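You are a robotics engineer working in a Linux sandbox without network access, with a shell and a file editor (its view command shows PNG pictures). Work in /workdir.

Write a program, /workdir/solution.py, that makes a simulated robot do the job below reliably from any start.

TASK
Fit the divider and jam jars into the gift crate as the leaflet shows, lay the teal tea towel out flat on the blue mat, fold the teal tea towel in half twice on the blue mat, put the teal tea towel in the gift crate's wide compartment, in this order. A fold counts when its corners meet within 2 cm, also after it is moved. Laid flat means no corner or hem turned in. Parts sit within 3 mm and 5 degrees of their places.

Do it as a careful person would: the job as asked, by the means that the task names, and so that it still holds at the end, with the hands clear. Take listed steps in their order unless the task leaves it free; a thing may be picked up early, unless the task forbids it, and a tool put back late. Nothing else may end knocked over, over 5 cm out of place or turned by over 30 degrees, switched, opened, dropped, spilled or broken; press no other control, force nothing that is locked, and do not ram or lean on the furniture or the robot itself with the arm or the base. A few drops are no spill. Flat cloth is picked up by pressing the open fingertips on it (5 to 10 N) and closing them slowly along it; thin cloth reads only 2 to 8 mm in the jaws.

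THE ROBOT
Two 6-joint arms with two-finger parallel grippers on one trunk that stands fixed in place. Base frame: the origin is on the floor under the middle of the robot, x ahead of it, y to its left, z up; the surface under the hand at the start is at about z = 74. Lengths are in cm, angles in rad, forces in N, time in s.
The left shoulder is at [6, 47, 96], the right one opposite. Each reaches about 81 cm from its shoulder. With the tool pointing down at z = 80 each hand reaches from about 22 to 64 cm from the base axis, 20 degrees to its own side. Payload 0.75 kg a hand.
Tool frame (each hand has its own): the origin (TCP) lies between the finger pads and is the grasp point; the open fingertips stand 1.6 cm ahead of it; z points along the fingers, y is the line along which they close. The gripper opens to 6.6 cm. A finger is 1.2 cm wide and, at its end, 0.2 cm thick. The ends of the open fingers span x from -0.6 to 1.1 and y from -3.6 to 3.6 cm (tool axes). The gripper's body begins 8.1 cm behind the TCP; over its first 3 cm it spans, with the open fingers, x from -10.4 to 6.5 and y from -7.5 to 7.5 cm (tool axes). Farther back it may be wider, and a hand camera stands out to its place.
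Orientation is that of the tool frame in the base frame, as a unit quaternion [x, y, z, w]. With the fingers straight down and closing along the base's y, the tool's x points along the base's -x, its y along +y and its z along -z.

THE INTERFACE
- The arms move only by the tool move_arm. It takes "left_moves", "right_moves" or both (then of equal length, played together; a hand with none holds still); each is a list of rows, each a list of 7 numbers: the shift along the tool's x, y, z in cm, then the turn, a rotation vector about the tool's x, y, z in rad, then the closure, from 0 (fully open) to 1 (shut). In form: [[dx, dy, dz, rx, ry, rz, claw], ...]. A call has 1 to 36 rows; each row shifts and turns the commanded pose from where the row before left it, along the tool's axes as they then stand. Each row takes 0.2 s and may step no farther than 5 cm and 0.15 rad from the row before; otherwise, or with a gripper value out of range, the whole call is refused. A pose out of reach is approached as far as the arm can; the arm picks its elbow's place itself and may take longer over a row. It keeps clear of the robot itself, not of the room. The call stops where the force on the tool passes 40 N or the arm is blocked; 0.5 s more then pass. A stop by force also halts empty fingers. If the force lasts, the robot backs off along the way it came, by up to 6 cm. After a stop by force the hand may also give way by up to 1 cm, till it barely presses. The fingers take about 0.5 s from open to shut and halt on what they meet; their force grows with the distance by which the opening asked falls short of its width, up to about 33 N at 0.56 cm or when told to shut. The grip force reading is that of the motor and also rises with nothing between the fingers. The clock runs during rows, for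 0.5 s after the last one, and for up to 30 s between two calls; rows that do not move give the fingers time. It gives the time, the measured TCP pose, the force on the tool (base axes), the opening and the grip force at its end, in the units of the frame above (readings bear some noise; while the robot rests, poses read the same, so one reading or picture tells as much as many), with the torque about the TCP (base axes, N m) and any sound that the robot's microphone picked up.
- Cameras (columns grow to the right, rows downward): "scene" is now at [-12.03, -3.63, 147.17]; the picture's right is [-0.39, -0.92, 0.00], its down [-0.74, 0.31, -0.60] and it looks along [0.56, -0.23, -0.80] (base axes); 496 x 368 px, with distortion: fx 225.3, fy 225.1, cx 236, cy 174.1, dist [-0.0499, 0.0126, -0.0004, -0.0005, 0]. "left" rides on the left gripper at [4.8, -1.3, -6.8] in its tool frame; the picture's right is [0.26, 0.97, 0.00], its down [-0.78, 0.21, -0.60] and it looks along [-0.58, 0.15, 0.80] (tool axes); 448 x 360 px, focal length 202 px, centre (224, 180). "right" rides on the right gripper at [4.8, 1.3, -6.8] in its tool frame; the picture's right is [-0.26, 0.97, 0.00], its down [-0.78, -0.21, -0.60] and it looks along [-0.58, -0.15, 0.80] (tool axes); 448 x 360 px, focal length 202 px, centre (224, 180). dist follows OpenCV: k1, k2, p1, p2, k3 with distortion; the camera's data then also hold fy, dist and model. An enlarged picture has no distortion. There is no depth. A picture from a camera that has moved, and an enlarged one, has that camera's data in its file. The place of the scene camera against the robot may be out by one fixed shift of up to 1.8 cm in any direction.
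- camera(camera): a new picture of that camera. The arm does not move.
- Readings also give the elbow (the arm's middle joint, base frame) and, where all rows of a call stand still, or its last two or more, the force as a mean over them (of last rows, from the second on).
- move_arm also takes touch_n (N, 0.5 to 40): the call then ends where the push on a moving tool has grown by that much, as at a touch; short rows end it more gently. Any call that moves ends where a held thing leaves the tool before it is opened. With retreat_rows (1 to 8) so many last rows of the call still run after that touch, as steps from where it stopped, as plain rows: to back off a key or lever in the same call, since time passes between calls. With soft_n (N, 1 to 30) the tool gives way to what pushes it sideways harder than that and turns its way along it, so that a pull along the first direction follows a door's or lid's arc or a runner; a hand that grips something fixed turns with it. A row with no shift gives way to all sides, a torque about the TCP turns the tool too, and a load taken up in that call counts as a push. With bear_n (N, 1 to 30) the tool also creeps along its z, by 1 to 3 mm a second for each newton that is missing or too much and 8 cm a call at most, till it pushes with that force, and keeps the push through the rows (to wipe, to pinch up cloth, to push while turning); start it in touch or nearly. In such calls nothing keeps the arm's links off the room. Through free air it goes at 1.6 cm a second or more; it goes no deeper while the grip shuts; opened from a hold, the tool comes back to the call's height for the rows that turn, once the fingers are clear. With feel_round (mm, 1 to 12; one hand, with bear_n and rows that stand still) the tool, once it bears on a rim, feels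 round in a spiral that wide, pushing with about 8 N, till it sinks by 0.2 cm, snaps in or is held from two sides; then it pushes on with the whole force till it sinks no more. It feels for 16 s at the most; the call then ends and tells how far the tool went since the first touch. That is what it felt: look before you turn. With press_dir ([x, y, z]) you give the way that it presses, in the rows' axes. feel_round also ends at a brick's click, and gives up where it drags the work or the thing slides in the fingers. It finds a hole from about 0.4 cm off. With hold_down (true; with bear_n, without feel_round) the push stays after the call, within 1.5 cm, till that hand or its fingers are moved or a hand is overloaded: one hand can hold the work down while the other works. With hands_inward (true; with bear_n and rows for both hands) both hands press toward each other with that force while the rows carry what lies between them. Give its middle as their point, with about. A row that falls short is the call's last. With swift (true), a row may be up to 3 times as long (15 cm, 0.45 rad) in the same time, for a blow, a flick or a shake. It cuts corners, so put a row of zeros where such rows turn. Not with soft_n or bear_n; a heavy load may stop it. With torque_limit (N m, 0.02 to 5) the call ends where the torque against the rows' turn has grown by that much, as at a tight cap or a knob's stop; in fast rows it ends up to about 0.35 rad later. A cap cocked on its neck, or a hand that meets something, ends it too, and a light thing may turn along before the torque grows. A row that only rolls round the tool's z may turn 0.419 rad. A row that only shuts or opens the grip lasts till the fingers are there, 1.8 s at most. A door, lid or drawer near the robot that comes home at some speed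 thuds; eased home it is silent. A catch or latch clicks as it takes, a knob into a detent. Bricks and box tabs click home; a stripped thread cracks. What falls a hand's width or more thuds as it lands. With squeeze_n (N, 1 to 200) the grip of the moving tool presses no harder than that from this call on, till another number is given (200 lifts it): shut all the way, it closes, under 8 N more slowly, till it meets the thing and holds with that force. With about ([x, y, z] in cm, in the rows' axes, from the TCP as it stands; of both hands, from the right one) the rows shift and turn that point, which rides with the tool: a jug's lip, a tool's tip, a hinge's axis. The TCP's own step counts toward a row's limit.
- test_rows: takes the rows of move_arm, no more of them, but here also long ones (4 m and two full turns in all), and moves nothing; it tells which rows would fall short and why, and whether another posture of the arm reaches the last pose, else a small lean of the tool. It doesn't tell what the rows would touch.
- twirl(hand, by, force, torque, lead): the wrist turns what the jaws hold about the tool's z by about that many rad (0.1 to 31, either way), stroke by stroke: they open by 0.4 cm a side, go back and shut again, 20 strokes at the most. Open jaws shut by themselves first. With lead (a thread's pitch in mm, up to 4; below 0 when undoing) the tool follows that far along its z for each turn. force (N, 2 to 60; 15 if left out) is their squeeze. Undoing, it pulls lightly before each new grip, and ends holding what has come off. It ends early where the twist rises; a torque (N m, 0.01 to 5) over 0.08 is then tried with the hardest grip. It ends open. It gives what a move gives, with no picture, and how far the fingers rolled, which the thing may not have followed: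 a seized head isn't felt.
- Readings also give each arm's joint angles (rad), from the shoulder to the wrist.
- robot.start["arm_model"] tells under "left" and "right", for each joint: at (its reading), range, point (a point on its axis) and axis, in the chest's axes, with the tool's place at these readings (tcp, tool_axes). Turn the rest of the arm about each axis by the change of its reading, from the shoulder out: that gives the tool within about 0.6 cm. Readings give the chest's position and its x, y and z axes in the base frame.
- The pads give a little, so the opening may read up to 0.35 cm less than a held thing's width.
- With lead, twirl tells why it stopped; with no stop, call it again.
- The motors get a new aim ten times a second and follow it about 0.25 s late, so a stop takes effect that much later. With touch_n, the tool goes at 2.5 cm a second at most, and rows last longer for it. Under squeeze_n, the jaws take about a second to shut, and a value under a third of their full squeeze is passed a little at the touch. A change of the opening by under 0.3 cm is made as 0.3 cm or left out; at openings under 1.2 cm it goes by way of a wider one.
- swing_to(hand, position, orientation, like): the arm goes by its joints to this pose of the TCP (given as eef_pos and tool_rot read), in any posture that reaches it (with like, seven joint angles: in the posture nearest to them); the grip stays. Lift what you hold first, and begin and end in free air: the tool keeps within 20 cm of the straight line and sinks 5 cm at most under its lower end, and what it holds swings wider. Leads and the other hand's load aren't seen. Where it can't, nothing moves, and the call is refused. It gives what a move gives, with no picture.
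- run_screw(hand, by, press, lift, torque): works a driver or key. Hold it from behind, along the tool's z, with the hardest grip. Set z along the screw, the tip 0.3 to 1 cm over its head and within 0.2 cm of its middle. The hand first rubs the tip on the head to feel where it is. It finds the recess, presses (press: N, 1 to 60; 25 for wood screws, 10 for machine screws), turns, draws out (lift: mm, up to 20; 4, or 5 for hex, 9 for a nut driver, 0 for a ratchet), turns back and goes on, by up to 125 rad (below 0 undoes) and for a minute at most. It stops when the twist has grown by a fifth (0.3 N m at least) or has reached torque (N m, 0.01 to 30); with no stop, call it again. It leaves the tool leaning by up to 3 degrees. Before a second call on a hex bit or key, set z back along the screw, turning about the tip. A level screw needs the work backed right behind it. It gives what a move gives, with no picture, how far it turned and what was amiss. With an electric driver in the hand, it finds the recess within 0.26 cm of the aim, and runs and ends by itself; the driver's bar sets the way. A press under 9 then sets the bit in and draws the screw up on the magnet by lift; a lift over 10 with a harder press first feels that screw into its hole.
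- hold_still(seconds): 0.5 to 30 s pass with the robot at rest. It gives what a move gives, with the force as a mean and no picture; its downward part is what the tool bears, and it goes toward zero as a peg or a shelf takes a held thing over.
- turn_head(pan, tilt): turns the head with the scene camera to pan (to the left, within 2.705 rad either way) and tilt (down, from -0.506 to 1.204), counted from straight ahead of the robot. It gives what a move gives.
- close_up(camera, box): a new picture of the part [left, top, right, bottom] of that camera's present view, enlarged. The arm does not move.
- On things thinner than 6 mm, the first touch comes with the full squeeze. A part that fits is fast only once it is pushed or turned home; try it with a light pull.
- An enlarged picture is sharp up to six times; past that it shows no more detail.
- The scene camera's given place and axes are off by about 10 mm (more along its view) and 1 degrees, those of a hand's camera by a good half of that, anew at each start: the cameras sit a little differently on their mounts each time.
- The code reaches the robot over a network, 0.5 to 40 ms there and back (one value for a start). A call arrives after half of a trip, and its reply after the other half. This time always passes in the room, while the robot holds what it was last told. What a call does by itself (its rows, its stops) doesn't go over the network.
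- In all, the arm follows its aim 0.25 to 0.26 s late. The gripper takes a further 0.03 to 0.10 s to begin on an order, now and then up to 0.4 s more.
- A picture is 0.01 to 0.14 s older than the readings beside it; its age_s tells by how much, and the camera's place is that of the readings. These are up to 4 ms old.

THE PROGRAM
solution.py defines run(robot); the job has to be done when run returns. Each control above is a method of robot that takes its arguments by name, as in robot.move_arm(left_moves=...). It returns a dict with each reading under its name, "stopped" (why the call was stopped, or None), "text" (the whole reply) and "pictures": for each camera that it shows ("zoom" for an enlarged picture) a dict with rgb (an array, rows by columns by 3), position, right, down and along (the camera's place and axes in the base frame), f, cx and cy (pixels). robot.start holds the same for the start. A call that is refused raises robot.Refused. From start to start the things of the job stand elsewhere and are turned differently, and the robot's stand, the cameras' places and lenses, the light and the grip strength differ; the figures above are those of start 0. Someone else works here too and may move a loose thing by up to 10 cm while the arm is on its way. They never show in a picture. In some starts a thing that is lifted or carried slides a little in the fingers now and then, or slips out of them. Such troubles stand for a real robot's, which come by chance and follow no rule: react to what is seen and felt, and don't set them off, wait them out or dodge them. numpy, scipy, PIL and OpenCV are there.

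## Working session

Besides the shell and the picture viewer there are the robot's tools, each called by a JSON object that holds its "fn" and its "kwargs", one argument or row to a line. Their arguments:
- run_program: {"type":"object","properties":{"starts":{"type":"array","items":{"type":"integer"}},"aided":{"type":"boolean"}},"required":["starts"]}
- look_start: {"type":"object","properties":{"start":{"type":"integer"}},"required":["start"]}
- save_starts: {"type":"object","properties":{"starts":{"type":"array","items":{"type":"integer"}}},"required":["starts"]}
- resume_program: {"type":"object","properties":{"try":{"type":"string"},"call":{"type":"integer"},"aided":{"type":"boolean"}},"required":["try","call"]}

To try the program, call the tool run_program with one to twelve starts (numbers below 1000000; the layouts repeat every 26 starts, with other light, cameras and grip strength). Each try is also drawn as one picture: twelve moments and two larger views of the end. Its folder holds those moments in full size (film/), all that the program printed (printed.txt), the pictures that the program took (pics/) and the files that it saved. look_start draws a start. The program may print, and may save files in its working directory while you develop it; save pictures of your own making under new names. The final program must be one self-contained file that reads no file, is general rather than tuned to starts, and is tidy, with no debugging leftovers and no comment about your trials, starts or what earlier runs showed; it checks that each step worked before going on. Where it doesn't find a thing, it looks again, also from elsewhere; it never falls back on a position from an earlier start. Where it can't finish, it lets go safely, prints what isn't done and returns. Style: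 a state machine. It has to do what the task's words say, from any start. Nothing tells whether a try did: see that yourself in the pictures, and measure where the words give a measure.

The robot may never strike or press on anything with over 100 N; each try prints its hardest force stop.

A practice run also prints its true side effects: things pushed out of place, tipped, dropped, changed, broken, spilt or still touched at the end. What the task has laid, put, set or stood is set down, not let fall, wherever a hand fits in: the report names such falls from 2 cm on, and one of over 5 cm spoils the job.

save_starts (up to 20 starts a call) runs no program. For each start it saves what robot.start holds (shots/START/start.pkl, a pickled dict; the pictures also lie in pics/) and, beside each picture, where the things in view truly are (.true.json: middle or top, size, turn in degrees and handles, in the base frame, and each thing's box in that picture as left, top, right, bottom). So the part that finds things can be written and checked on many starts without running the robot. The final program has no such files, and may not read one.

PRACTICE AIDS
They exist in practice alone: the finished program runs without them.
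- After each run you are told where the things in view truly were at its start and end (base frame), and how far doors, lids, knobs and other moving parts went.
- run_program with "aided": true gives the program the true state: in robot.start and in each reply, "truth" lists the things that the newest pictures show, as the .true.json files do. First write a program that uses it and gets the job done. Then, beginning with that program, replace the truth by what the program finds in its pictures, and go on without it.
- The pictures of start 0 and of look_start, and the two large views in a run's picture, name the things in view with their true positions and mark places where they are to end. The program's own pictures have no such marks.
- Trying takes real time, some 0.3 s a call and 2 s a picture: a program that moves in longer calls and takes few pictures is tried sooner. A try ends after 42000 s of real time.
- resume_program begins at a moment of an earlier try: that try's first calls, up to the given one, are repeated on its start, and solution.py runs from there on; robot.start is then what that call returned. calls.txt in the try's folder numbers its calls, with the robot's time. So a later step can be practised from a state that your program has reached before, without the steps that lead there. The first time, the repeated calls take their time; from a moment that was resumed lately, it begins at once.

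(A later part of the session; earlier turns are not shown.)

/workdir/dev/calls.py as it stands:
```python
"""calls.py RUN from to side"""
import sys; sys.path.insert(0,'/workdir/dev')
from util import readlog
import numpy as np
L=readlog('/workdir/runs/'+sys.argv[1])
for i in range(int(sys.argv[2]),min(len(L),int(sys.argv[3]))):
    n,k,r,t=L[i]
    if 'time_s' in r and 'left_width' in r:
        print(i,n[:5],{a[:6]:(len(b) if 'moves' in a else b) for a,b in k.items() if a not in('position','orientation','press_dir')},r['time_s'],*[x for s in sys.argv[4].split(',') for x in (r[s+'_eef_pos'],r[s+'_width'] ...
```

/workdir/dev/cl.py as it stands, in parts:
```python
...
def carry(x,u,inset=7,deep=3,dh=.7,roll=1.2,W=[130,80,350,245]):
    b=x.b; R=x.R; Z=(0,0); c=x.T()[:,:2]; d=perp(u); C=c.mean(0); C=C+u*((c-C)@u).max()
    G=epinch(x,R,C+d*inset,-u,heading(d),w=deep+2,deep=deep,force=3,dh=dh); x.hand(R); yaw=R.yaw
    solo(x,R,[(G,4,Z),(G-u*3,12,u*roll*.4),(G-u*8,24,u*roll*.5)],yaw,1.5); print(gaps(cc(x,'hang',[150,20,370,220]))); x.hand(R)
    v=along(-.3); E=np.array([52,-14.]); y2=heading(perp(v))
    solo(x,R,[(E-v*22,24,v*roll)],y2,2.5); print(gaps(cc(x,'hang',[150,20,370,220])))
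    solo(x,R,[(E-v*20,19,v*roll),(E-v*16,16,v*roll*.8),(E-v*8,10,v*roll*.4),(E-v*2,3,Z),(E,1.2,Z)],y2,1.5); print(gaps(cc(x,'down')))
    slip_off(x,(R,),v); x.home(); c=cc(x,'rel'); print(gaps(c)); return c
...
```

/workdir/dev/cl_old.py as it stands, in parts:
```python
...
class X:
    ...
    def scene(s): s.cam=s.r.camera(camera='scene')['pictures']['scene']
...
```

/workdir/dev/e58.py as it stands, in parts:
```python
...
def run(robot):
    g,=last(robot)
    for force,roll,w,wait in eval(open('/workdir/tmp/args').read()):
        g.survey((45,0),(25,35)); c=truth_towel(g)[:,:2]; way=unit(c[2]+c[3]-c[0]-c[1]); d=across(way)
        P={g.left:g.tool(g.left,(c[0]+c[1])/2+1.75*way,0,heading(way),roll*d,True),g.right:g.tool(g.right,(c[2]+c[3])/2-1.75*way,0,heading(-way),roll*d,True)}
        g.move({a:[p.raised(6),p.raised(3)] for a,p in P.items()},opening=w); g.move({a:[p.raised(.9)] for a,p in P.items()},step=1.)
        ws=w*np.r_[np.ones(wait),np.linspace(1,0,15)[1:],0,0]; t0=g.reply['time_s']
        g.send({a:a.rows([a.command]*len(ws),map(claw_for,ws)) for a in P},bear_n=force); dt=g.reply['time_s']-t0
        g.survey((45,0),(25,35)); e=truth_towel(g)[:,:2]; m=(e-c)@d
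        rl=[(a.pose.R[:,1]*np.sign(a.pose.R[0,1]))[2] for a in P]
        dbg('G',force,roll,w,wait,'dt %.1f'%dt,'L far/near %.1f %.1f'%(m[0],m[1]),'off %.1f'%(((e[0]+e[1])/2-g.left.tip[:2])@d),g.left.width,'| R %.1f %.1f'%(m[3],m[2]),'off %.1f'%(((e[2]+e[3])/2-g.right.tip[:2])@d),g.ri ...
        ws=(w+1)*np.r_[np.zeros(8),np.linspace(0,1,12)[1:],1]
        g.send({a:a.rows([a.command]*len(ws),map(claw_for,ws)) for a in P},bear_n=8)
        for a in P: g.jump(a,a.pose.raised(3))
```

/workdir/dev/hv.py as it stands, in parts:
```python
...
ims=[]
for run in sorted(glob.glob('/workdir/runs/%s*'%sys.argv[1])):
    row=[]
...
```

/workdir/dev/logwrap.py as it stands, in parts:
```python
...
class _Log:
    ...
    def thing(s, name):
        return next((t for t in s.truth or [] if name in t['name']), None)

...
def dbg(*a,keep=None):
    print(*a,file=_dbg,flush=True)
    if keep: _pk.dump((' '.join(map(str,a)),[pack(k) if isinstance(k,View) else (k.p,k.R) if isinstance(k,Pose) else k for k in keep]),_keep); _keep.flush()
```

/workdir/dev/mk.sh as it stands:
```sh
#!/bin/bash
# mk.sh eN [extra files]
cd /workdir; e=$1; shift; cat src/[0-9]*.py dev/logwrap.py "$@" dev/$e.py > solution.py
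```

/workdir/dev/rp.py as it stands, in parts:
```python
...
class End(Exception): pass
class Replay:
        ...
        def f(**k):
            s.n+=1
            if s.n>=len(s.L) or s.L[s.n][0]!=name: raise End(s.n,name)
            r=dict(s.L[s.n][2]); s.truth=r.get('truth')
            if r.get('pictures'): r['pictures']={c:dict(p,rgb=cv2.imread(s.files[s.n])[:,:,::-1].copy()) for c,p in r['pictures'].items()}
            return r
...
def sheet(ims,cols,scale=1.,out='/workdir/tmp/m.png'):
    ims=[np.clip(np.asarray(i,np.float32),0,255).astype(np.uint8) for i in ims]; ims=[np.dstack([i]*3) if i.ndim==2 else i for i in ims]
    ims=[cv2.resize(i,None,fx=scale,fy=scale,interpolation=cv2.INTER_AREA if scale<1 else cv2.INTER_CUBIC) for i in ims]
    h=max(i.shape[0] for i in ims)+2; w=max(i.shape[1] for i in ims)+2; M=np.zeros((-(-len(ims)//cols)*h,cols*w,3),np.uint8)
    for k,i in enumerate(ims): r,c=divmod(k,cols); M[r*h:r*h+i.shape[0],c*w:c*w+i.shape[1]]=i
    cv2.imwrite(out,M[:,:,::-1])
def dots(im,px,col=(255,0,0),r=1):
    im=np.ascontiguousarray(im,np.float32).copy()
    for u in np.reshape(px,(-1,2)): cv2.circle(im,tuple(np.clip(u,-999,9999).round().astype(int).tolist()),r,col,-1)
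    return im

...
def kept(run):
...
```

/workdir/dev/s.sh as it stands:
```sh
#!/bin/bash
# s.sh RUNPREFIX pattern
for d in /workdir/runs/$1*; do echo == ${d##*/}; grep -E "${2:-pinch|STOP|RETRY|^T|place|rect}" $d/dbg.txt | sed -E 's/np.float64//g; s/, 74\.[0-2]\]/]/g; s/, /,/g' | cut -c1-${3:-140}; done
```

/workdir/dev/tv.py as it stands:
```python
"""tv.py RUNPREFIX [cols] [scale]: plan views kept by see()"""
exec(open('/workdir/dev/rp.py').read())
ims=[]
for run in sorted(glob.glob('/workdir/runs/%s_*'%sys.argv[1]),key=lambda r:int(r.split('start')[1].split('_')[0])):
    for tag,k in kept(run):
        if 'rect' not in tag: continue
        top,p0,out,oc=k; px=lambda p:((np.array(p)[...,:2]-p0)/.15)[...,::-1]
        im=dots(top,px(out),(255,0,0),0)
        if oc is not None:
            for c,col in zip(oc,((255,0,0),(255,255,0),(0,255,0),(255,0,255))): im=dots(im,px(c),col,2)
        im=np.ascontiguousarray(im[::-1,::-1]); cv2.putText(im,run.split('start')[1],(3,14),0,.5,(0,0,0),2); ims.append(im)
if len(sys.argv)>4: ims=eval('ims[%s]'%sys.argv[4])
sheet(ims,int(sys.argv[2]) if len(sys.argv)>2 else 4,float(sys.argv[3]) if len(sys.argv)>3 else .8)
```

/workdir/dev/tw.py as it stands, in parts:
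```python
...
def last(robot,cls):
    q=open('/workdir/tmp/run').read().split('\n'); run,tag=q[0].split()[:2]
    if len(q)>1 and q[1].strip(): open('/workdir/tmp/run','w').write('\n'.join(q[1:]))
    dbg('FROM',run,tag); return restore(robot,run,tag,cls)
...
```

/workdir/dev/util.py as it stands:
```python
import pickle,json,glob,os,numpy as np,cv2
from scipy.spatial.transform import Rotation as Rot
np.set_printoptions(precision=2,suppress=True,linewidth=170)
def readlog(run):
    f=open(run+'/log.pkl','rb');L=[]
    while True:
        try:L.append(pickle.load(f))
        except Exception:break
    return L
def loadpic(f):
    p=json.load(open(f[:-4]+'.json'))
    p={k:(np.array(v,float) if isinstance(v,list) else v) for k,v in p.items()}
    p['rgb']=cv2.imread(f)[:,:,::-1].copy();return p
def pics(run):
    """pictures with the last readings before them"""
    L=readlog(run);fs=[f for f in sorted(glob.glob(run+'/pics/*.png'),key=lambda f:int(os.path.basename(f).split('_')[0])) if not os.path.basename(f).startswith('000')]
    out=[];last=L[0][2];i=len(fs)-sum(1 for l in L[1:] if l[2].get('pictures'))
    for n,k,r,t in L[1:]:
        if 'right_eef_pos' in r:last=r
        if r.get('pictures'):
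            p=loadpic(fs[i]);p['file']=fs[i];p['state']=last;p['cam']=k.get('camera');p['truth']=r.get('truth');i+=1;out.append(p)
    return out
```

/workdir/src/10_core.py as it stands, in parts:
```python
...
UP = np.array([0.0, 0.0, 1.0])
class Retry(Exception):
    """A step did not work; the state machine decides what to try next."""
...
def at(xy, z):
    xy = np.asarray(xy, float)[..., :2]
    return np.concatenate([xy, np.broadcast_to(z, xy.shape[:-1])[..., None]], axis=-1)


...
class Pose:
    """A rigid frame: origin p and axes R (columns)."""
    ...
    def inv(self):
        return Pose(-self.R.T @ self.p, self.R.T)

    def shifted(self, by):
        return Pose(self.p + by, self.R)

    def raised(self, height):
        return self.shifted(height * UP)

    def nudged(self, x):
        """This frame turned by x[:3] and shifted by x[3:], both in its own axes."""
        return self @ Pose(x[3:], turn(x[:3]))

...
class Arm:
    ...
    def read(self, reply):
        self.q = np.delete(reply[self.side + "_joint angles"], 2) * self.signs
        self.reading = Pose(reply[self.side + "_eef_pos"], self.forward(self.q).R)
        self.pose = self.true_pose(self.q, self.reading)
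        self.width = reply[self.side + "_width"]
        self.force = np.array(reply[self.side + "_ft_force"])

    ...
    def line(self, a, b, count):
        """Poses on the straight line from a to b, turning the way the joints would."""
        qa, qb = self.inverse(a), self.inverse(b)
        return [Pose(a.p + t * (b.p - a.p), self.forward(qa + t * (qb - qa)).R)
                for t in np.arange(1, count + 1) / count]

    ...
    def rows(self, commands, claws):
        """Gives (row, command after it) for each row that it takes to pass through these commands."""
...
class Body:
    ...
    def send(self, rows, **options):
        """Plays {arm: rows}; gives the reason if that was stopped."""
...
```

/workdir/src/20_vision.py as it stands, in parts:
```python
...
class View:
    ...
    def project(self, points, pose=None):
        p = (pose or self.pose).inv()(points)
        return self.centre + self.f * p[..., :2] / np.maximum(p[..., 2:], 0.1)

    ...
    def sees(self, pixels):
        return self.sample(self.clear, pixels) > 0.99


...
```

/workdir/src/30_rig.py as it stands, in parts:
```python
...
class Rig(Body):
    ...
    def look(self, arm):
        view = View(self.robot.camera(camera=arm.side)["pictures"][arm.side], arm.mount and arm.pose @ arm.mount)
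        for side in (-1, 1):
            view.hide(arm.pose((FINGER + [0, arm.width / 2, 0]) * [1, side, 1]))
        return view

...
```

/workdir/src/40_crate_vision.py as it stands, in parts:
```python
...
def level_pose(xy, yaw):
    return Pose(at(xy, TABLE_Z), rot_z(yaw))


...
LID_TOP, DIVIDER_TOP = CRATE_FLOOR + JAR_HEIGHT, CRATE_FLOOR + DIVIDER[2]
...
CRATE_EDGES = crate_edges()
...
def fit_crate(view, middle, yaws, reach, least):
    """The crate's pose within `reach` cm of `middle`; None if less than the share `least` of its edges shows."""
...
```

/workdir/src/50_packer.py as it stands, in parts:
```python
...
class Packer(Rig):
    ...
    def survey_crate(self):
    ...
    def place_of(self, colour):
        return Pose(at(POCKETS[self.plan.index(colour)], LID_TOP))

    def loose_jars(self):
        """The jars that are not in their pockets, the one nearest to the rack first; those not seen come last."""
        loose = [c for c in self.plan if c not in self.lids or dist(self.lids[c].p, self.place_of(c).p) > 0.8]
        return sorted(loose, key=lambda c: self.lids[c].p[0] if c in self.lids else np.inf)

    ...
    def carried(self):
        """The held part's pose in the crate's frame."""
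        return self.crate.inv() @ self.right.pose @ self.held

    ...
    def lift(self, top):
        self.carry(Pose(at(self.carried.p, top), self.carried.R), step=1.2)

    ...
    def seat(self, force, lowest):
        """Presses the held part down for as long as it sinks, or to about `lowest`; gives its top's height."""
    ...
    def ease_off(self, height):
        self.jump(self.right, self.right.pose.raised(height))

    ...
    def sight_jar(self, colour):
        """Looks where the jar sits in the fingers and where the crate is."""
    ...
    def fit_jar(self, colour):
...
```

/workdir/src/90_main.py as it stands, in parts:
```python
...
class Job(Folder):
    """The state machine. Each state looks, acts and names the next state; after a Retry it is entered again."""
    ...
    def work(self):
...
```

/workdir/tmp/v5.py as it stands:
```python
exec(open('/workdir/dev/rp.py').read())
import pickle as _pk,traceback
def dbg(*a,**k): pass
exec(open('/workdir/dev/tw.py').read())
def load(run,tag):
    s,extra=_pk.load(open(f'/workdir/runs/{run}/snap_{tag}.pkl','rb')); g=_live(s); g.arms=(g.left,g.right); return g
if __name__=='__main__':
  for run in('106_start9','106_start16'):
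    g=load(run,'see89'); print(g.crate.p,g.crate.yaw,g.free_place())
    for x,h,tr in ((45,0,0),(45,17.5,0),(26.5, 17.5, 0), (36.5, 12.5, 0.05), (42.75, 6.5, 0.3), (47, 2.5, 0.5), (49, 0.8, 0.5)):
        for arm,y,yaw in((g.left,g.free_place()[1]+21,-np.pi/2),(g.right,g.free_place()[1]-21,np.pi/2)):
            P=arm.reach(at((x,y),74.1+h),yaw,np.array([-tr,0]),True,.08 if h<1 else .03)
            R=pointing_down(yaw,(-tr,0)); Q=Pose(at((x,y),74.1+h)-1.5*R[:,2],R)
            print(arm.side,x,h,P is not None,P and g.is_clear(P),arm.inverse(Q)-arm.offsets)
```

View /workdir/tmp/m.png

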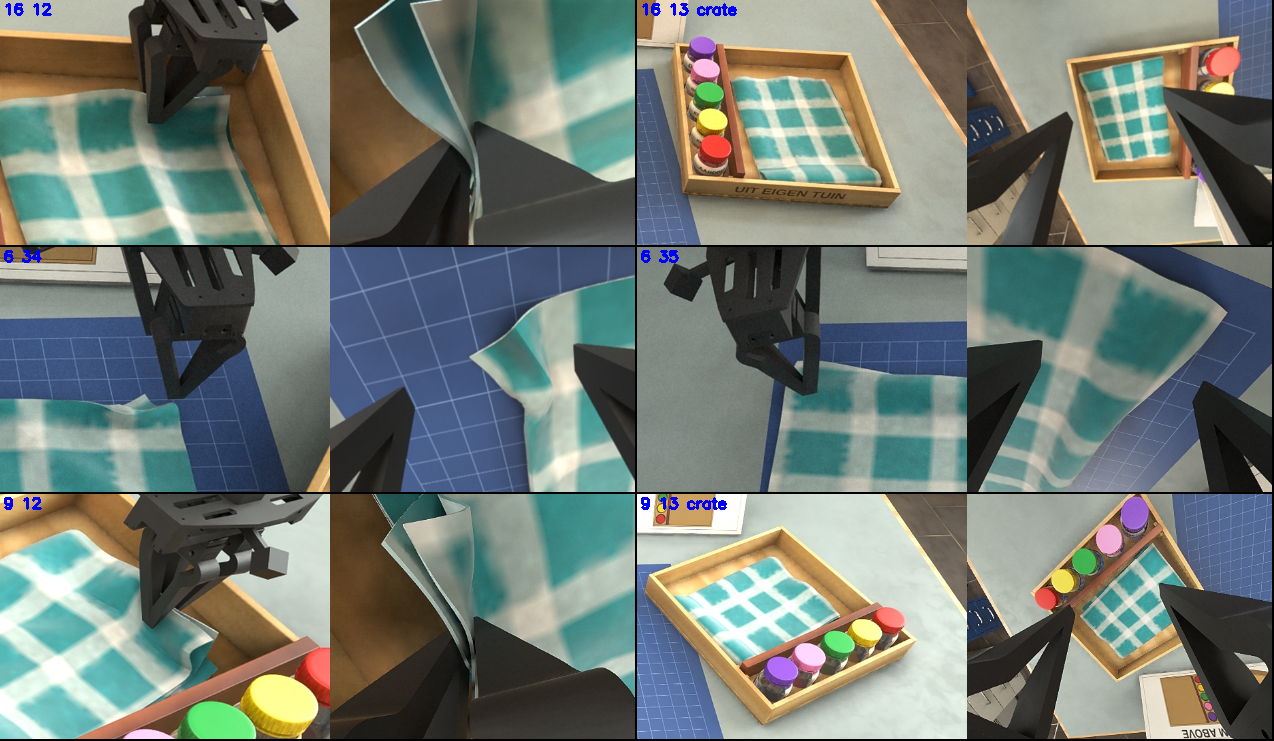

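```bash
cd /workdir && bash dev/s.sh 115_start10 'crate|held|take|over|jar|STOP|RETRY|SLIP|sweep|seated|landed' 110 | sed -n 1,95p | cut -c1-90 | paste -sd'|' | sed 's/|take/\ntake/g; s/jar \(True\|False\)|/jar \1\n   /g; s/  */ /g'
```

```text
== 115_start10|crate 1.00 [ 0. -0. -0.]|crate 1.00 [0.19 0.06 0.05]
take 1.11 [ 0.01 -0.05 -0.17] None|crate 0.96 [0.01 0.02 0.03]|landed [ 0.65 -0.06 3.8 ]|sweep 1.2 [0.68 0.06 3.79]|sweep 0.9 [-0.4 -0.01 2.75]|seated True [-8.02 0.02 5.37]|crate 1.00 [ 0. -0. -0.01]|STATE place_jars 77|crate 1.00 [ 0.01 -0. -0.01]
take 4.29 [ 0.02 -0.1 -0.09] None|held [-0.07 -0.01 0. ] 0.87|crate 0.80 [ 0.2 0.07 -0.14]|held None 0.59|RETRY place_jars the jar does not show in the fingers|STATE place_jars 97|crate 1.00 [ 0. -0. -0.01]
take 4.29 [ 0.05 0.02 -0.02] None|held [ 0.02 -0. 0.03] 0.90|crate 0.78 [ 0.25 0.1 -0.11]|held [ 0.07 0.03 -0.04] 0.97|crate 0.67 [-0.09 0.01 0.16]|over [-0.03 -0.09 1.77]|jar True
take 4.29 [-0.02 -0.06 -0.03] None|held [ 0.2 0.02 -0.2 ] 1.00|crate 0.91 [ 0.05 -0.05 0.12]|held [-0.06 0. 0.01] 1.00|crate 0.91 [-0.01 0.04 0. ]|over [-0.02 -0. 1.69]|jar True
take 4.29 [-0.08 -0.03 -0.01] None|held [-0.24 -0.05 0.01] 0.94|crate 0.99 [ 0.04 -0.04 0. ]|held [-0.08 -0.01 -0.11] 1.00|crate 1.00 [ 0.01 0. -0.02]|over [-0.06 0.11 1.64]|jar True
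take 4.29 [-0.02 -0.04 -0.16] None|held [-0.13 -0. -0.12] 1.00|crate 0.51 None|held [-0.03 -0. -0.18] 1.00|crate 0.78 [ 0.17 0.19 -0.16]|over [-0.11 -0.06 2.03]|jar False
 held [-0.01 -0. -0.2 ] 1.00|crate 0.80 [-0.22 -0.16 0.06]|over [0.06 0.08 1.63]|jar True
take 4.29 [-0. -0.01 -0.12] None|held [-0.1 -0. -0.06] 1.00|crate 0.95 [ 0.02 0.01 -0.06]|held [-0.09 -0.02 -0.07] 1.00|crate 0.42 None|over [0.01 0.1 1.51]|jar True
 STATE place_jars 190|crate 0.63 [ 0.84 -0.7 -0.01]
take 4.29 [ 0.07 0.09 -0.05] None|held [ 0.08 -0.01 0.1 ] 0.87|crate 0.06 None|held [0.11 0.04 0.06] 0.93|crate 0.04 None|STOP stopped in row 7 (right hand): the force on the tool passed its limit at 40 N (the re|over [-0.42 -0.55 4.71]|jar False
 held [0.13 0.03 0.03] 0.93|crate 0.04 None|STOP stopped in row 5 (right hand): the force on the tool passed its limit at 43 N (the re|STOP stopped in row 10 (right hand): the force on the tool passed its limit at 40 N (the r|over [-1.12 -1.14 4.65]|jar False
 held [ 0.06 0.01 -0.01] 0.93|crate 0.02 None|STOP stopped in row 6 (right hand): the force on the tool passed its limit at 40 N (the re|STOP stopped in row 10 (right hand): the force on the tool passed its limit at 42 N (the r|over [-1.07 -1.24 4.58]|jar False
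 held [ 0.06 0.01 -0.17] 0.93|crate 0.02 None|STOP stopped in row 5 (right hand): the force on the tool passed its limit at 44 N (the re|STOP stopped in row 7 (right hand): the force on the tool passed its limit at 44 N (the re|over [-1.29 -1.14 4.61]|jar False
 held [-0. 0.01 -0.33] 1.00|crate 0.02 None|STOP stopped in row 5 (right hand): the force on the tool passed its limit at 42 N (the re|STOP stopped in row 8 (right hand): the force on the tool passed its limit at 42 N (the re|over [-1.11 -0.9 4.56]|jar False
 held [ 0.06 0.01 -0.51] 0.93|crate 0.02 None|STOP stopped in row 5 (right hand): the force on the tool passed its limit at 43 N (the re
```

```bash
cd /workdir && cat > dev/cv.py <<'EOF'
"""cv.py RUNGLOB cols scale slice: kept crate views with the edges drawn"""
exec(open('/workdir/dev/rp.py').read())
ims=[]
for run in sorted(glob.glob('/workdir/runs/%s*'%sys.argv[1])):
    row=[]
    for tag,k in kept(run):
        if not tag.startswith(('crate','held')): continue
        v,c=k; im=v.rgb*(.55+.45*v.clear[...,None]); px=v.project(c(CRATE_EDGES.points)); im=dots(im,px[v.sees(px)],(255,0,0),0)
        im=im.astype(np.uint8); cv2.putText(im,run.split('start')[1]+' %d '%len(row)+tag[:16],(3,14),0,.5,(0,0,255),2); row.append(im)
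    ims+=eval('row[%s]'%sys.argv[4])
sheet(ims,int(sys.argv[2]),float(sys.argv[3]))
EOF
python3 dev/cv.py 115_start10 3 1 :6
```

```text
(no output)
```

View /workdir/tmp/m.png

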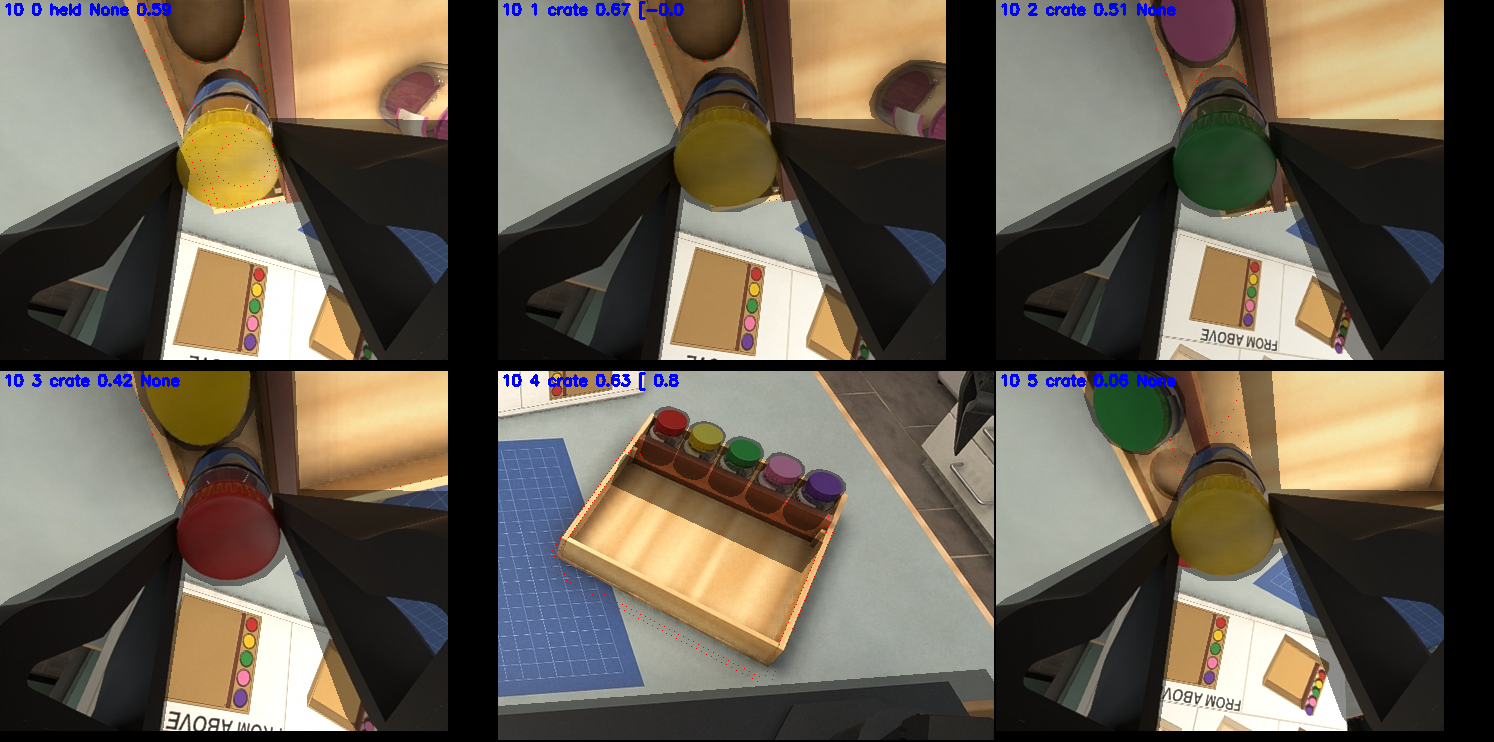

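```bash
cd /workdir && cat > tmp/v9.py <<'EOF'
import sys; sys.path.insert(0,'/workdir/tmp')
from v5 import *
import v5
names=dict(red='straw',yellow='quince',green='goose',pink='rhub',purple='black')
for run in sorted(glob.glob('/workdir/runs/%s*'%sys.argv[1])):
    r=Replay(run); r.thing=lambda n:next((t for t in r.truth or [] if n in t['name']),None)
    g=Job(r); v5.dbg_state=lambda *a:None
    sj,ij=g.sight_jar,g.insert_jar; tc=[None]; line=[]
    def sight(c):
        ok=sj(c); t=r.thing(names[c]); cr=next((t for t in r.truth if t['name']=='gift crate'),None) or tc[0]; tc[0]=cr
        if not line and 0: print(t,cr)
        T=level_pose(cr['centre'][:2],g.crate.yaw)
        true=T.inv()(t['centre'])-at(g.place_of(c).p,0); est=g.carried([0,0,-3.4])-at(g.place_of(c).p,0)
        line.append('sh %.2f held %s est-true %s true %s'%(fit_crate.share,g.held.p,est-true,true[:2])); return ok
    def ins(c,aim):
        ok=ij(c,aim); print(c[:3],r.n,line[-1],'aim',(aim.p-g.place_of(c).p)[:2],ok); return ok
    g.sight_jar,g.insert_jar=sight,ins
    def stop(): raise End()
    g.spread=stop
    print(run)
    try: g.work()
    except End as e: print('end',e)
EOF
python3 - <<'EOF'
import json,glob
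print(json.load(open(glob.glob('/workdir/shots/3/pics/*scene.true.json')[0]))[:2])
EOF
python3 tmp/v9.py 115 2>&1 | sed 's/  */ /g' | grep -v 'sh 0.0\|made out'
```

```text
/workdir/runs/115_start10
place_jars: the jar does not show in the fingers
yel 113 sh 0.67 held [ 0.07 0.03 -0.04] est-true [ 0.05 0.08 -0.01] true [-0.16 -0.23] aim [0. 0.] True
pin 130 sh 0.91 held [-0.06 0. 0.01] est-true [ 0.04 -0. -0.14] true [-0.06 -0.24] aim [0. 0.] True
pur 147 sh 1.00 held [-0.08 -0.01 -0.11] est-true [ 0.05 0.09 -0.02] true [-0.01 0. ] aim [0. 0.] True
gre 165 sh 0.78 held [-0.03 -0. -0.18] est-true [0.05 0.31 0.1 ] true [-0.13 0.01] aim [0. 0.] False
gre 171 sh 0.80 held [-0.01 -0. -0.2 ] est-true [-0.03 0.13 -0.02] true [-0.24 -0.45] aim [0. 0.] True
red 187 sh 0.42 held [-0.09 -0.02 -0.07] est-true [ 0.04 0. -0.05] true [-0.19 0. ] aim [0. 0.] True
place_jars: the yellow jar does not go into its pocket
/workdir/runs/115_start16
pur 92 sh 0.96 held [-0.22 -0.03 -0.13] est-true [ 0.1 0.21 -0.27] true [-0.3 -0.28] aim [0. 0.] True
pin 110 sh 0.84 held [-0.37 0.01 -0.07] est-true [ 0.08 0.3 -0.17] true [-0.34 -0.02] aim [0. 0.] False
pin 116 sh 0.88 held [-0.27 0.05 -0.15] est-true [-0.05 0.16 -0.08] true [ 0.2 -0.23] aim [0. 0.] True
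yel 134 sh 0.96 held [-0.25 -0. -0.01] est-true [ 0.05 0.2 -0.19] true [-0.12 0.13] aim [0. 0.] False
yel 141 sh 1.00 held [-0.33 -0.01 0.05] est-true [ 0.04 0.24 -0.24] true [-0.06 -0.28] aim [0. 0.] True
red 159 sh 1.00 held [ 0. 0. -0.14] est-true [ 0.06 -0.03 -0.15] true [-0.09 -0.34] aim [0. 0.] True
gre 176 sh 0.72 held [ 0.04 0.04 -0.24] est-true [ 0.03 -0.02 -0.07] true [-0.21 0.2 ] aim [0. 0.] True
end 
/workdir/runs/115_start6
yel 90 sh 0.78 held [-0.12 0.03 -0.08] est-true [ 0.06 -0.09 -0.05] true [-0.19 0.03] aim [0. 0.] True
pin 108 sh 0.98 held [-0.11 0.01 -0.07] est-true [-0.03 -0.05 0. ] true [-0.23 0.16] aim [0. 0.] True
pur 126 sh 1.00 held [ 0.09 -0.01 -0.26] est-true [-0.08 0.03 -0.04] true [-0.08 0.4 ] aim [0. 0.] True
gre 143 sh 0.78 held [ 0.1 0.01 -0.12] est-true [-0.02 -0.02 -0.07] true [-0.14 0.08] aim [0. 0.] True
red 160 sh 0.53 held [-0.24 0. 0.07] est-true [ 0.04 -0.11 -0.19] true [-0.23 0.17] aim [0. 0.] True
end 
/workdir/runs/115_start9
place_jars: a part slipped out of the fingers
place_jars: a part slipped out of the fingers
pur 108 sh 0.96 held [ 0.1 -0.02 -0.25] est-true [-0.01 0.04 -0.07] true [-0.05 0.21] aim [0. 0.] True
pin 125 sh 1.00 held [-0.01 0.01 -0.08] est-true [-0.01 0.13 -0. ] true [ 0.13 -0.05] aim [0. 0.] True
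yel 143 sh 0.84 held [ 0.28 0.04 -0.28] est-true [-0.02 0.3 0.29] true [-0.16 -0.17] aim [0. 0.] False
yel 150 sh 0.78 held [ 0.23 0.04 -0.26] est-true [0. 0.28 0.19] true [ 0.01 -0.19] aim [0. 0.] False
yel 157 sh 0.91 held [ 0.19 0.02 -0.24] est-true [-0.03 0.25 0.26] true [ 0.13 -0.32] aim [0.14 0. ] False
yel 164 sh 0.90 held [ 0.2 0.03 -0.25] est-true [-0.03 0.14 0.18] true [-0.1 -0.1] aim [-0.14 0. ] False
yel 171 sh 0.82 held [ 0.25 0.03 -0.29] est-true [0. 0.24 0.26] true [0.13 0.09] aim [0. 0.14] False
yel 178 sh 0.86 held [ 0.27 0.04 -0.29] est-true [-0.05 0.27 0.29] true [ 0.03 -0.27] aim [ 0. -0.14] False
place_jars: the yellow jar does not go into its pocket
yel 203 sh 0.74 held [ 0.46 0.06 -0.35] est-true [-0.01 0.22 0.18] true [-0.11 -0.09] aim [0. 0.] False
yel 210 sh 0.86 held [ 0.35 0.03 -0.32] est-true [0. 0.13 0.27] true [ 0.12 -0.3 ] aim [0. 0.] False
yel 217 sh 0.84 held [ 0.38 0.03 -0.34] est-true [0.08 0.16 0.27] true [ 0.21 -0.12] aim [0.14 0. ] False
yel 224 sh 0.86 held [ 0.42 0.04 -0.36] est-true [0.02 0.17 0.25] true [-0.16 -0.16] aim [-0.14 0. ] True
gre 242 sh 0.74 held [ 0.2 0.01 -0.16] est-true [0.04 0.15 0.1 ] true [-0.31 0.02] aim [0. 0.] True
red 260 sh 0.72 held [ 0.13 0.02 -0.23] est-true [-0.01 0.12 0.1 ] true [-0.07 -0.32] aim [0. 0.] True
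end Traceback (most recent call last):
  File "<stdin>", line 2, in <module>
KeyError: slice(None, 2, None)
```

```bash
cd /workdir && grep STATE runs/115_start6/dbg.txt | paste -sd' '; cat > dev/e60.py <<'EOF'
def run(robot):
    g,_=last(robot,Job); g.survey_crate(); colour=g.loose_jars()[0]; arm=g.right
    def trial(colour,place):
        for kind,dx,dy in eval(open('/workdir/tmp/args').read()):
            aim=place.shifted([dx,dy,0]); g.carry(aim.raised(3.6),step=1.); g.sight_jar(colour); c0=g.robot.thing('gift crate'); t0=g.reply['time_s']; txt=''
            if kind=='f':
                g.carry(aim.raised(2.8),step=.4); g.carry(aim.raised(2.0),step=.3,free=False)
                g.send({arm:arm.rows([arm.command]*4,[1]*4)},bear_n=5,feel_round=6,press_dir=(arm.command.R.T@-UP).tolist()); txt=[l for l in g.reply['text'].split('\n') if 'felt' in l or 'touch' in l or 'sank' in l]
            elif kind=='s':
                swung=lambda t,h:aim.raised(h).nudged([t,0,0,0,0,0])
                g.carry(swung(-.1,2.8),step=.4); g.carry(swung(-.1,1.9),step=.3,free=False)
                lead=arm.command@(g.crate@swung(-.1,1.9)@g.held.inv()).inv()
                path=[swung(-.1,1.9)]*4+[swung(-.1+.06*t,1.9).shifted([0,.55*t,0]) for t in np.linspace(0,1,12)]+[swung(-.04*(1-t),1.9).shifted([0,.55*(1-t),0]) for t in np.linspace(0,1,5)]
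                base=g.crate@path[0]@g.held.inv()
                tools=[g.crate@p@g.held.inv() for p in path]
                g.send({arm:arm.rows([Pose(arm.command.p+p.p-base.p,p.R@base.R.T@arm.command.R) for p in tools],[1]*len(path))},bear_n=3,press_dir=(arm.command.R.T@-UP).tolist())
            z1=g.carried.p[2]; z=g.seat(3,LID_TOP); g.look(arm)
            dbg('TRY',kind,dx,dy,'z %.2f %.2f'%(z1-LID_TOP,z-LID_TOP),'foot',(g.carried([0,0,-6.8])-place.p)[:2],'held',g.held.p,'crate',np.subtract(g.robot.thing('gift crate')['centre'],c0['centre'])[:2],'dt %.0f'%(g.reply['time_s']-t0),txt)
            g.ease_off(.6); g.lift(LID_TOP+4.4)
        raise Retry('done')
    g.insert_jar=trial
    try: g.fit_jar(colour)
    except Retry as e: print(e)
EOF
sed -i "s/return next((t for t in s.truth or \[\] if name in t\['name'\]), None)/return min((t for t in s.truth or [] if name in t['name']), key=lambda t: len(t['name']), default=None)/" dev/logwrap.py
bash dev/mk.sh e60 dev/tw.py; echo "[(k,x,y) for k in 'sf' for x,y in ((0,0),(0,.55),(0,-.55),(.3,0),(-.3,.3),(0,0))]" > tmp/args; ls runs/115_start6/snap*
```

```text
STATE set_up 0 STATE leaflet 42 STATE place_divider 44 STATE place_divider 70 STATE place_jars 73 STATE place_jars 163 STATE spread 166 STATE spread 197 STATE spread 228 STATE spread 259 STATE spread 290 STATE spread 321
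runs/115_start6/snap_0.pkl
runs/115_start6/snap_163.pkl
runs/115_start6/snap_166.pkl
runs/115_start6/snap_197.pkl
runs/115_start6/snap_228.pkl
runs/115_start6/snap_259.pkl
runs/115_start6/snap_290.pkl
runs/115_start6/snap_321.pkl
runs/115_start6/snap_42.pkl
runs/115_start6/snap_44.pkl
runs/115_start6/snap_70.pkl
runs/115_start6/snap_73.pkl
```

```bash
cd /workdir && echo '115_start6 73' > tmp/run
```

```text
(no output)
```

{"fn": "resume_program", "kwargs": {
  "try": "115_start6",
  "call": 73,
  "aided": true
}}

```text
start 6: the program ran to its end; ended at 179 s after 49 calls; force stops 0; side effects: jc quince is still touched; picture: runs/116_start6/film.png
truly, at the start (base frame, cm): crate divider middle [43.1, -50.1, 77.0], turned 58.0 degrees; strawberry jam jar middle [45.6, -37.7, 78.0], turned 58.0 degrees; quince jam jar middle [38.5, -40.9, 78.0], turned 58.0 degrees; gooseberry jam jar middle [53.2, -42.6, 78.0], turned 58.0 degrees; rhubarb jam jar middle [53.3, -50.4, 78.0], turned 58.0 degrees; blackberry jam jar middle [45.9, -45.6, 78.0], turned 58.0 degrees; teal tea towel middle [46.9, 21.2, 75.5], its own corners [[56.6, 5.7, 74.1], [67.7, 18.8, 74.1], [27.4, 21.1, 74.1], [35.4, 11.0, 74.1]], 37% lying open; blue mat top [45.0, -7.0, 74.0], turned -90.0 degrees; gift crate's wide compartment top [46.3, -45.0, 74.6], turned 58.0 degrees; gift crate middle [44.4, -48.0, 76.1], turned 58.0 degrees
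truly, at the end (base frame, cm): crate divider middle [40.5, -54.7, 77.0], turned 58.0 degrees; strawberry jam jar middle [45.5, -38.0, 78.0], turned 58.0 degrees; quince jam jar middle [43.1, -60.8, 82.3], turned 60.0 degrees; gooseberry jam jar middle [53.2, -42.8, 78.0], turned 58.0 degrees; rhubarb jam jar middle [53.3, -50.6, 78.0], turned 58.0 degrees; blackberry jam jar middle [45.9, -45.8, 78.0], turned 58.0 degrees; teal tea towel middle [46.9, 21.2, 75.5], its own corners [[56.6, 5.7, 74.1], [67.7, 18.8, 74.1], [27.4, 21.1, 74.1], [35.4, 11.0, 74.1]], 37% lying open; blue mat top [45.0, -7.0, 74.0], turned -90.0 degrees; gift crate's wide compartment top [46.3, -45.2, 74.6], turned 58.0 degrees; gift crate middle [44.4, -48.3, 76.1], turned 58.0 degrees
the jar does not show in the fingers
```

```bash
cd /workdir && bash dev/s.sh 116 'TRY|STOP' 330; python3 dev/tv.py 115 4 0.7 :6
```

```text
== 116_start6
TRY s 0 0 z 1.53 1.57 foot [-0.12  0.55] held [ 0.03  0.02 -0.25] crate [0. 0.] dt 10 
TRY s 0 0.55 z 0.59 0.63 foot [0.02 1.29] held [-0.2  -0.05 -0.12] crate [0.1 0. ] dt 10 
TRY s 0 -0.55 z 0.94 0.95 foot [-0.02 -0.07] held [-0.21 -0.08  0.12] crate [0. 0.] dt 10 
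TRY s 0.3 0 z 0.42 0.40 foot [-0.07  0.46] held [-0.36 -0.1   0.24] crate [0. 0.] dt 9 
```

View /workdir/tmp/m.png

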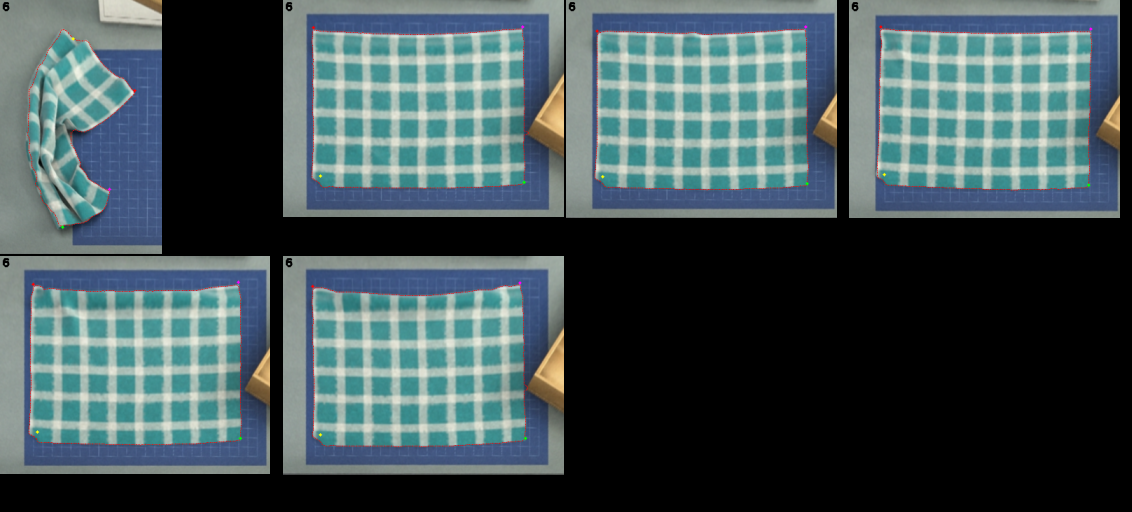

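```bash
cd /workdir && for s in 6 9 16; do bash dev/s.sh 115_start$s 'STATE (spr|first)|edges|^T|pinch' 400 | sed -E 's/box \[\[[^ ]*\]\] //' | awk '/STATE first/{exit} 1' | head -18 | cut -c1-150; done; bash dev/s.sh '114' '^T.*hang' 400 | sed -E 's/box \[\[[^ ]*\]\] //' | grep 'top 10'
```

```text
== 115_start6
STATE spread 166
T 169 see w 6.6 5.31 top 79.3 open 0.37 [[56.6,5.7],[67.7,18.8],[27.4,21.1],[35.4,11.0]] gaps [12.9]
  edges [6.1 9.6] [41.7 36.5] 7.1
pinch right 0.26 [1.74 0.38 0.03] lean 0.46
pinch left 0.2 [ 0.43 -1.17  0.11] lean 0.42
T 184 hang w 0.2 0.26 top 107.0 open 0.1 [[24.7,17.5,103.3],[25.8,16.4,76.8],[24.0,-28.2,77.5],[25.5,-28.0,104.5]] gaps []
T 186 laid w 0.2 0.26 top 76.8 open 0.88 [[56.4,17.5],[28.5,15.7],[27.5,-27.8],[56.7,-27.9,74.4]] gaps []
STATE spread 197
T 200 see w 6.04 5.97 top 74.7 open 0.98 [[62.4,17.6],[30.6,16.1],[29.3,-27.6],[62.6,-27.3]] gaps []
  edges [32.8 31.7] [44.7 45.1] 1.3
pinch right 0.4 [1.22 0.22 0.09] lean 0.06
pinch left 0.53 [0.95 0.31 0.03] lean 0.32
T 215 hang w 0.26 0.3 top 106.8 open 0.11 [[23.4,17.8,105.3],[24.8,16.9,77.7],[23.4,-27.6,76.6],[24.8,-27.5,103.7]] gaps []
T 217 laid w 0.26 0.3 top 76.5 open 0.94 [[54.8,17.4,74.3],[28.2,16.3],[27.0,-27.6],[56.3,-27.0]] gaps []
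STATE spread 228
T 231 see w 6.04 6.04 top 75.0 open 1.0 [[61.5,17.9],[30.4,16.7],[28.9,-27.1],[62.4,-26.7]] gaps []
  edges [33.  31.1] [44.5 45.2] 1.2
== 115_start9
STATE spread 266
T 269 see w 6.61 5.32 top 79.3 open 0.37 [[53.7,6.3],[62.3,21.1],[22.2,16.3],[31.5,7.5]] gaps [12.8]
  edges [17.3  9.5] [41.7 28.9] 8.5
pinch left 1.54 [0.16 0.25 0.22] lean 0.00
STATE spread 276
T 279 see w 1.54 5.32 top 79.0 open 0.44 [[53.7,6.3],[62.3,21.1],[22.1,16.4],[32.8,1.1]] gaps []
  edges [16.5  6.3] [36.3 41.7] 8.8
pinch right 0.28 [0.61 0.05 0.11] lean 0.14
pinch left 0.21 [ 0.16 -0.99  0.06] lean 0.30
T 294 hang w 0.21 0.28 top 106.8 open 0.07 [[24.1,18.7,103.2],[23.7,18.2,76.7],[23.8,-26.7,76.7],[24.7,-27.1,103.9]] gaps []
T 296 laid w 0.21 0.28 top 76.2 open 0.9 [[56.2,18.6],[26.7,18.8],[26.9,-26.3],[56.4,-26.6]] gaps []
STATE spread 307
T 310 see w 5.98 5.95 top 74.8 open 0.99 [[62.3,18.5],[28.8,18.8],[28.9,-26.4],[62.2,-26.3]] gaps []
  edges [33.  33.2] [44.9 44.6] 0.8
== 115_start16
STATE spread 182
T 185 see w 6.6 5.31 top 79.4 open 0.37 [[54.1,9.9],[63.2,24.4],[23.0,20.7],[32.5,12.0]] gaps [12.9]
  edges [ 6.3 10.6] [41.  36.2] 7.6
pinch left 1.54 [0.03 0.54 0.1 ] lean 0.00
STATE spread 192
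T 195 see w 1.53 5.31 top 78.9 open 0.5 [[54.9,9.8],[63.1,24.5],[22.5,20.8],[33.8,1.3]] gaps []
  edges [22.3  9.9] [40.5 34.9] 8.9
pinch right 0.25 [1.26 0.34 0.13] lean 0.16
pinch left 0.22 [-0.27 -0.65  0.19] lean 0.26
T 210 hang w 0.22 0.25 top 106.6 open 0.07 [[23.8,21.2,103.5],[23.7,20.3,76.7],[22.7,-24.2,76.6],[24.3,-24.7,103.6]] gaps []
T 212 laid w 0.22 0.25 top 76.4 open 0.9 [[54.2,21.0],[24.0,20.4],[24.9,-24.6],[54.4,-24.8]] gaps []
STATE spread 223
T 226 see w 6.0 5.96 top 74.6 open 0.99 [[59.8,20.6],[26.4,20.5],[26.9,-24.7],[60.1,-24.9]] gaps []
  edges [33.  33.2] [45.4 44.9] 0.6
T 73 hang w 0.21 0.24 top 106.8 open 0.09 [[24.4,17.5,103.3],[24.3,16.7,76.7],[23.4,-27.3,76.7],[24.5,-28.0,104.0]] gaps []
T 73 hang w 0.2 0.26 top 106.8 open 0.07 [[23.9,25.5,103.2],[22.9,25.8,77.4],[22.9,-19.1,76.1],[24.1,-20.4,103.3]] gaps []
T 73 hang w 0.23 0.26 top 106.5 open 0.08 [[24.0,19.1,103.1],[24.8,18.0,76.8],[23.4,-25.7,76.2],[25.0,-26.7,103.5]] gaps []
T 73 hang w 0.24 0.24 top 106.7 open 0.08 [[24.5,20.4,103.4],[25.6,19.2,76.7],[23.5,-25.4,76.7],[24.5,-25.6,103.8]] gaps []
```

```bash
cd /workdir && cat > tmp/v10.py <<'EOF'
import sys; sys.path.insert(0,'/workdir/tmp')
from v5 import *
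import v5
for run in sorted(glob.glob('/workdir/runs/%s*'%sys.argv[1])):
    r=Replay(run); r.thing=lambda n:next((t for t in r.truth or [] if n in t['name']),None)
    g=Job(r); v5.dbg_state=lambda *a:None
    def co(view,f=crate_outline):
        o=f(view); cr=next((t for t in r.truth if t['name']=='gift crate'),None); print(r.n,o and (o[0]-cr['centre'][:2]),end=' '); return o
    v5.crate_outline=co
    def stop(): raise End()
    g.spread=stop
    print('\n',run)
    try: g.work()
    except End as e: pass
EOF
python3 tmp/v10.py 115 | cut -c1-200 | head -20
```

```text
 /workdir/runs/115_start10
46 [ 0.17 -0.34] 76 [ 0.19 -0.35] 79 [ 0.22 -0.37] place_jars: the jar does not show in the fingers
99 [ 0.19 -0.35] 192 [-3.04  2.28] place_jars: the yellow jar does not go into its pocket
251 [-3.07  2.33] place_jars: the crate could not be made out
254 [-2.99  2.28] place_jars: the crate could not be made out
257 [-3.05  2.3 ] place_jars: the crate could not be made out
260 [-2.98  2.29] place_jars: the crate could not be made out
263 [-2.98  2.29] place_jars: the crate could not be made out
266 [-3.07  2.33] place_jars: the crate could not be made out
269 [-3.01  2.3 ] place_jars: the crate could not be made out
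272 [-3.07  2.33] place_jars: the crate could not be made out
275 [-3.26  2.51] place_jars: the crate could not be made out

 /workdir/runs/115_start16
46 [-0.18 -0.56] 74 [-0.18 -0.54] 77 [-0.18 -0.53] 181 [-0.22 -0.5 ] 
 /workdir/runs/115_start6
46 [-0.17 -0.39] 72 [-0.19 -0.33] 75 [-0.17 -0.34] 165 [-0.13 -0.33] 
 /workdir/runs/115_start9
46 [ 0.3 -0.1] 70 [ 0.39 -0.13] 73 [ 0.39 -0.13] place_jars: a part slipped out of the fingers
```

```bash
cd /workdir && for f in $(grep -l SLIP runs/*/dbg.txt); do echo $f; grep -n -B3 SLIP $f | grep -v crate | cut -c1-110 | sed 's/the commanded pose.*//' | paste -sd' ' | sed 's/ -- /\n/g; s/  */ /g'; done; grep -L SLIP $(grep -l 'jar True' runs/*/dbg.txt) | paste -sd' '; python3 dev/calls.py 115_start9 76 98 right 2>/dev/null | cut -c1-150
```

```text
runs/091_start2/dbg.txt
34-jar True 35-yellow 36-take 4.28 [-0.05 -0.02 -0.14] None 37:SLIP [ 2.46 8.92 12.95]
96-jar True 97-green 98-take 4.3 [ 0.08 0.02 -0.04] None 99:SLIP [ 9.23 -4.57 14.6 ]
runs/091_start4/dbg.txt
45-SURVEY 133 (array([-7.56, -0.15, 5.43]), -0.0004711799277843079) {'red': array([9.2 , 4.45]), 'yellow': ar 46-yellow 47-take 4.33 [ 0.07 0. -0.08] None 48:SLIP [-9.86 -3.98 15.3 ]
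runs/115_start9/dbg.txt
23-take 4.3 [-0.02 0.12 -0.07] None 24-STOP stopped in row 6 (right hand): the held thing left the tool; 25:SLIP [ 2.52 -0.04 13.34]
30-take 4.3 [-0.02 -0.04 -0.18] None 31-STOP stopped in row 6 (right hand): the held thing left the tool; 32:SLIP [ 2.34 0.19 14.23]
runs/091_start1/dbg.txt runs/091_start209/dbg.txt runs/091_start3/dbg.txt runs/091_start5/dbg.txt runs/115_start10/dbg.txt runs/115_start16/dbg.txt runs/115_start6/dbg.txt
77 move_ {'right_': 3} 120.8 [53.89, -44.69, 82.34] 5.84 0.0 [4.6, 0.9, 4.5]  
78 move_ {'right_': 2} 121.8 [53.89, -44.68, 81.17] 5.84 0.1 [4.9, 0.8, 5.4]  
79 move_ {'right_': 1} 123.2 [53.87, -44.69, 81.13] 4.3 23.6 [-1.0, -0.6, 6.7]  
80 move_ {'right_': 7} 125.3 [53.84, -44.74, 87.13] 0.0 18.1 [0.7, -0.8, 1.9] stopped in row 6 (right hand): the held thing left stopped in row 6 (rig
81 move_ {'right_': 1} 126.0 [53.55, -44.76, 87.27] 0.0 18.3 [-4.6, -0.9, -6.3]  
82 move_ {'right_': 10} 128.5 [29.75, -57.62, 104.53] 0.0 17.8 [9.2, -4.2, 4.0]  
85 move_ {'right_': 12} 132.0 [54.29, -44.89, 84.97] 5.84 0.0 [3.8, -0.8, 5.4]  
87 move_ {'right_': 3} 133.2 [53.9, -44.88, 82.4] 5.84 0.0 [3.8, -0.2, 5.0]  
88 move_ {'right_': 3} 134.3 [53.88, -44.8, 81.12] 5.84 0.1 [3.2, -0.5, 5.1]  
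89 move_ {'right_': 1} 135.7 [53.86, -44.81, 81.0] 4.3 23.2 [-2.3, -0.4, 5.5]  
90 move_ {'right_': 7} 137.9 [53.71, -44.76, 88.01] 0.0 18.2 [8.5, 0.3, 2.3] stopped in row 6 (right hand): the held thing left stopped in row 6 (righ
91 move_ {'right_': 1} 138.6 [53.3, -44.79, 88.04] 0.0 17.8 [-1.3, -0.7, -7.3]  
92 move_ {'right_': 10} 141.1 [29.93, -57.43, 104.67] 0.0 18.0 [9.3, -3.9, 4.1]  
95 move_ {'right_': 12} 144.7 [53.98, -45.6, 85.6] 5.77 0.0 [3.8, 0.2, 6.0]  
97 move_ {'right_': 3} 145.8 [53.7, -44.73, 82.27] 5.77 0.1 [4.7, 0.0, 4.6]  
```

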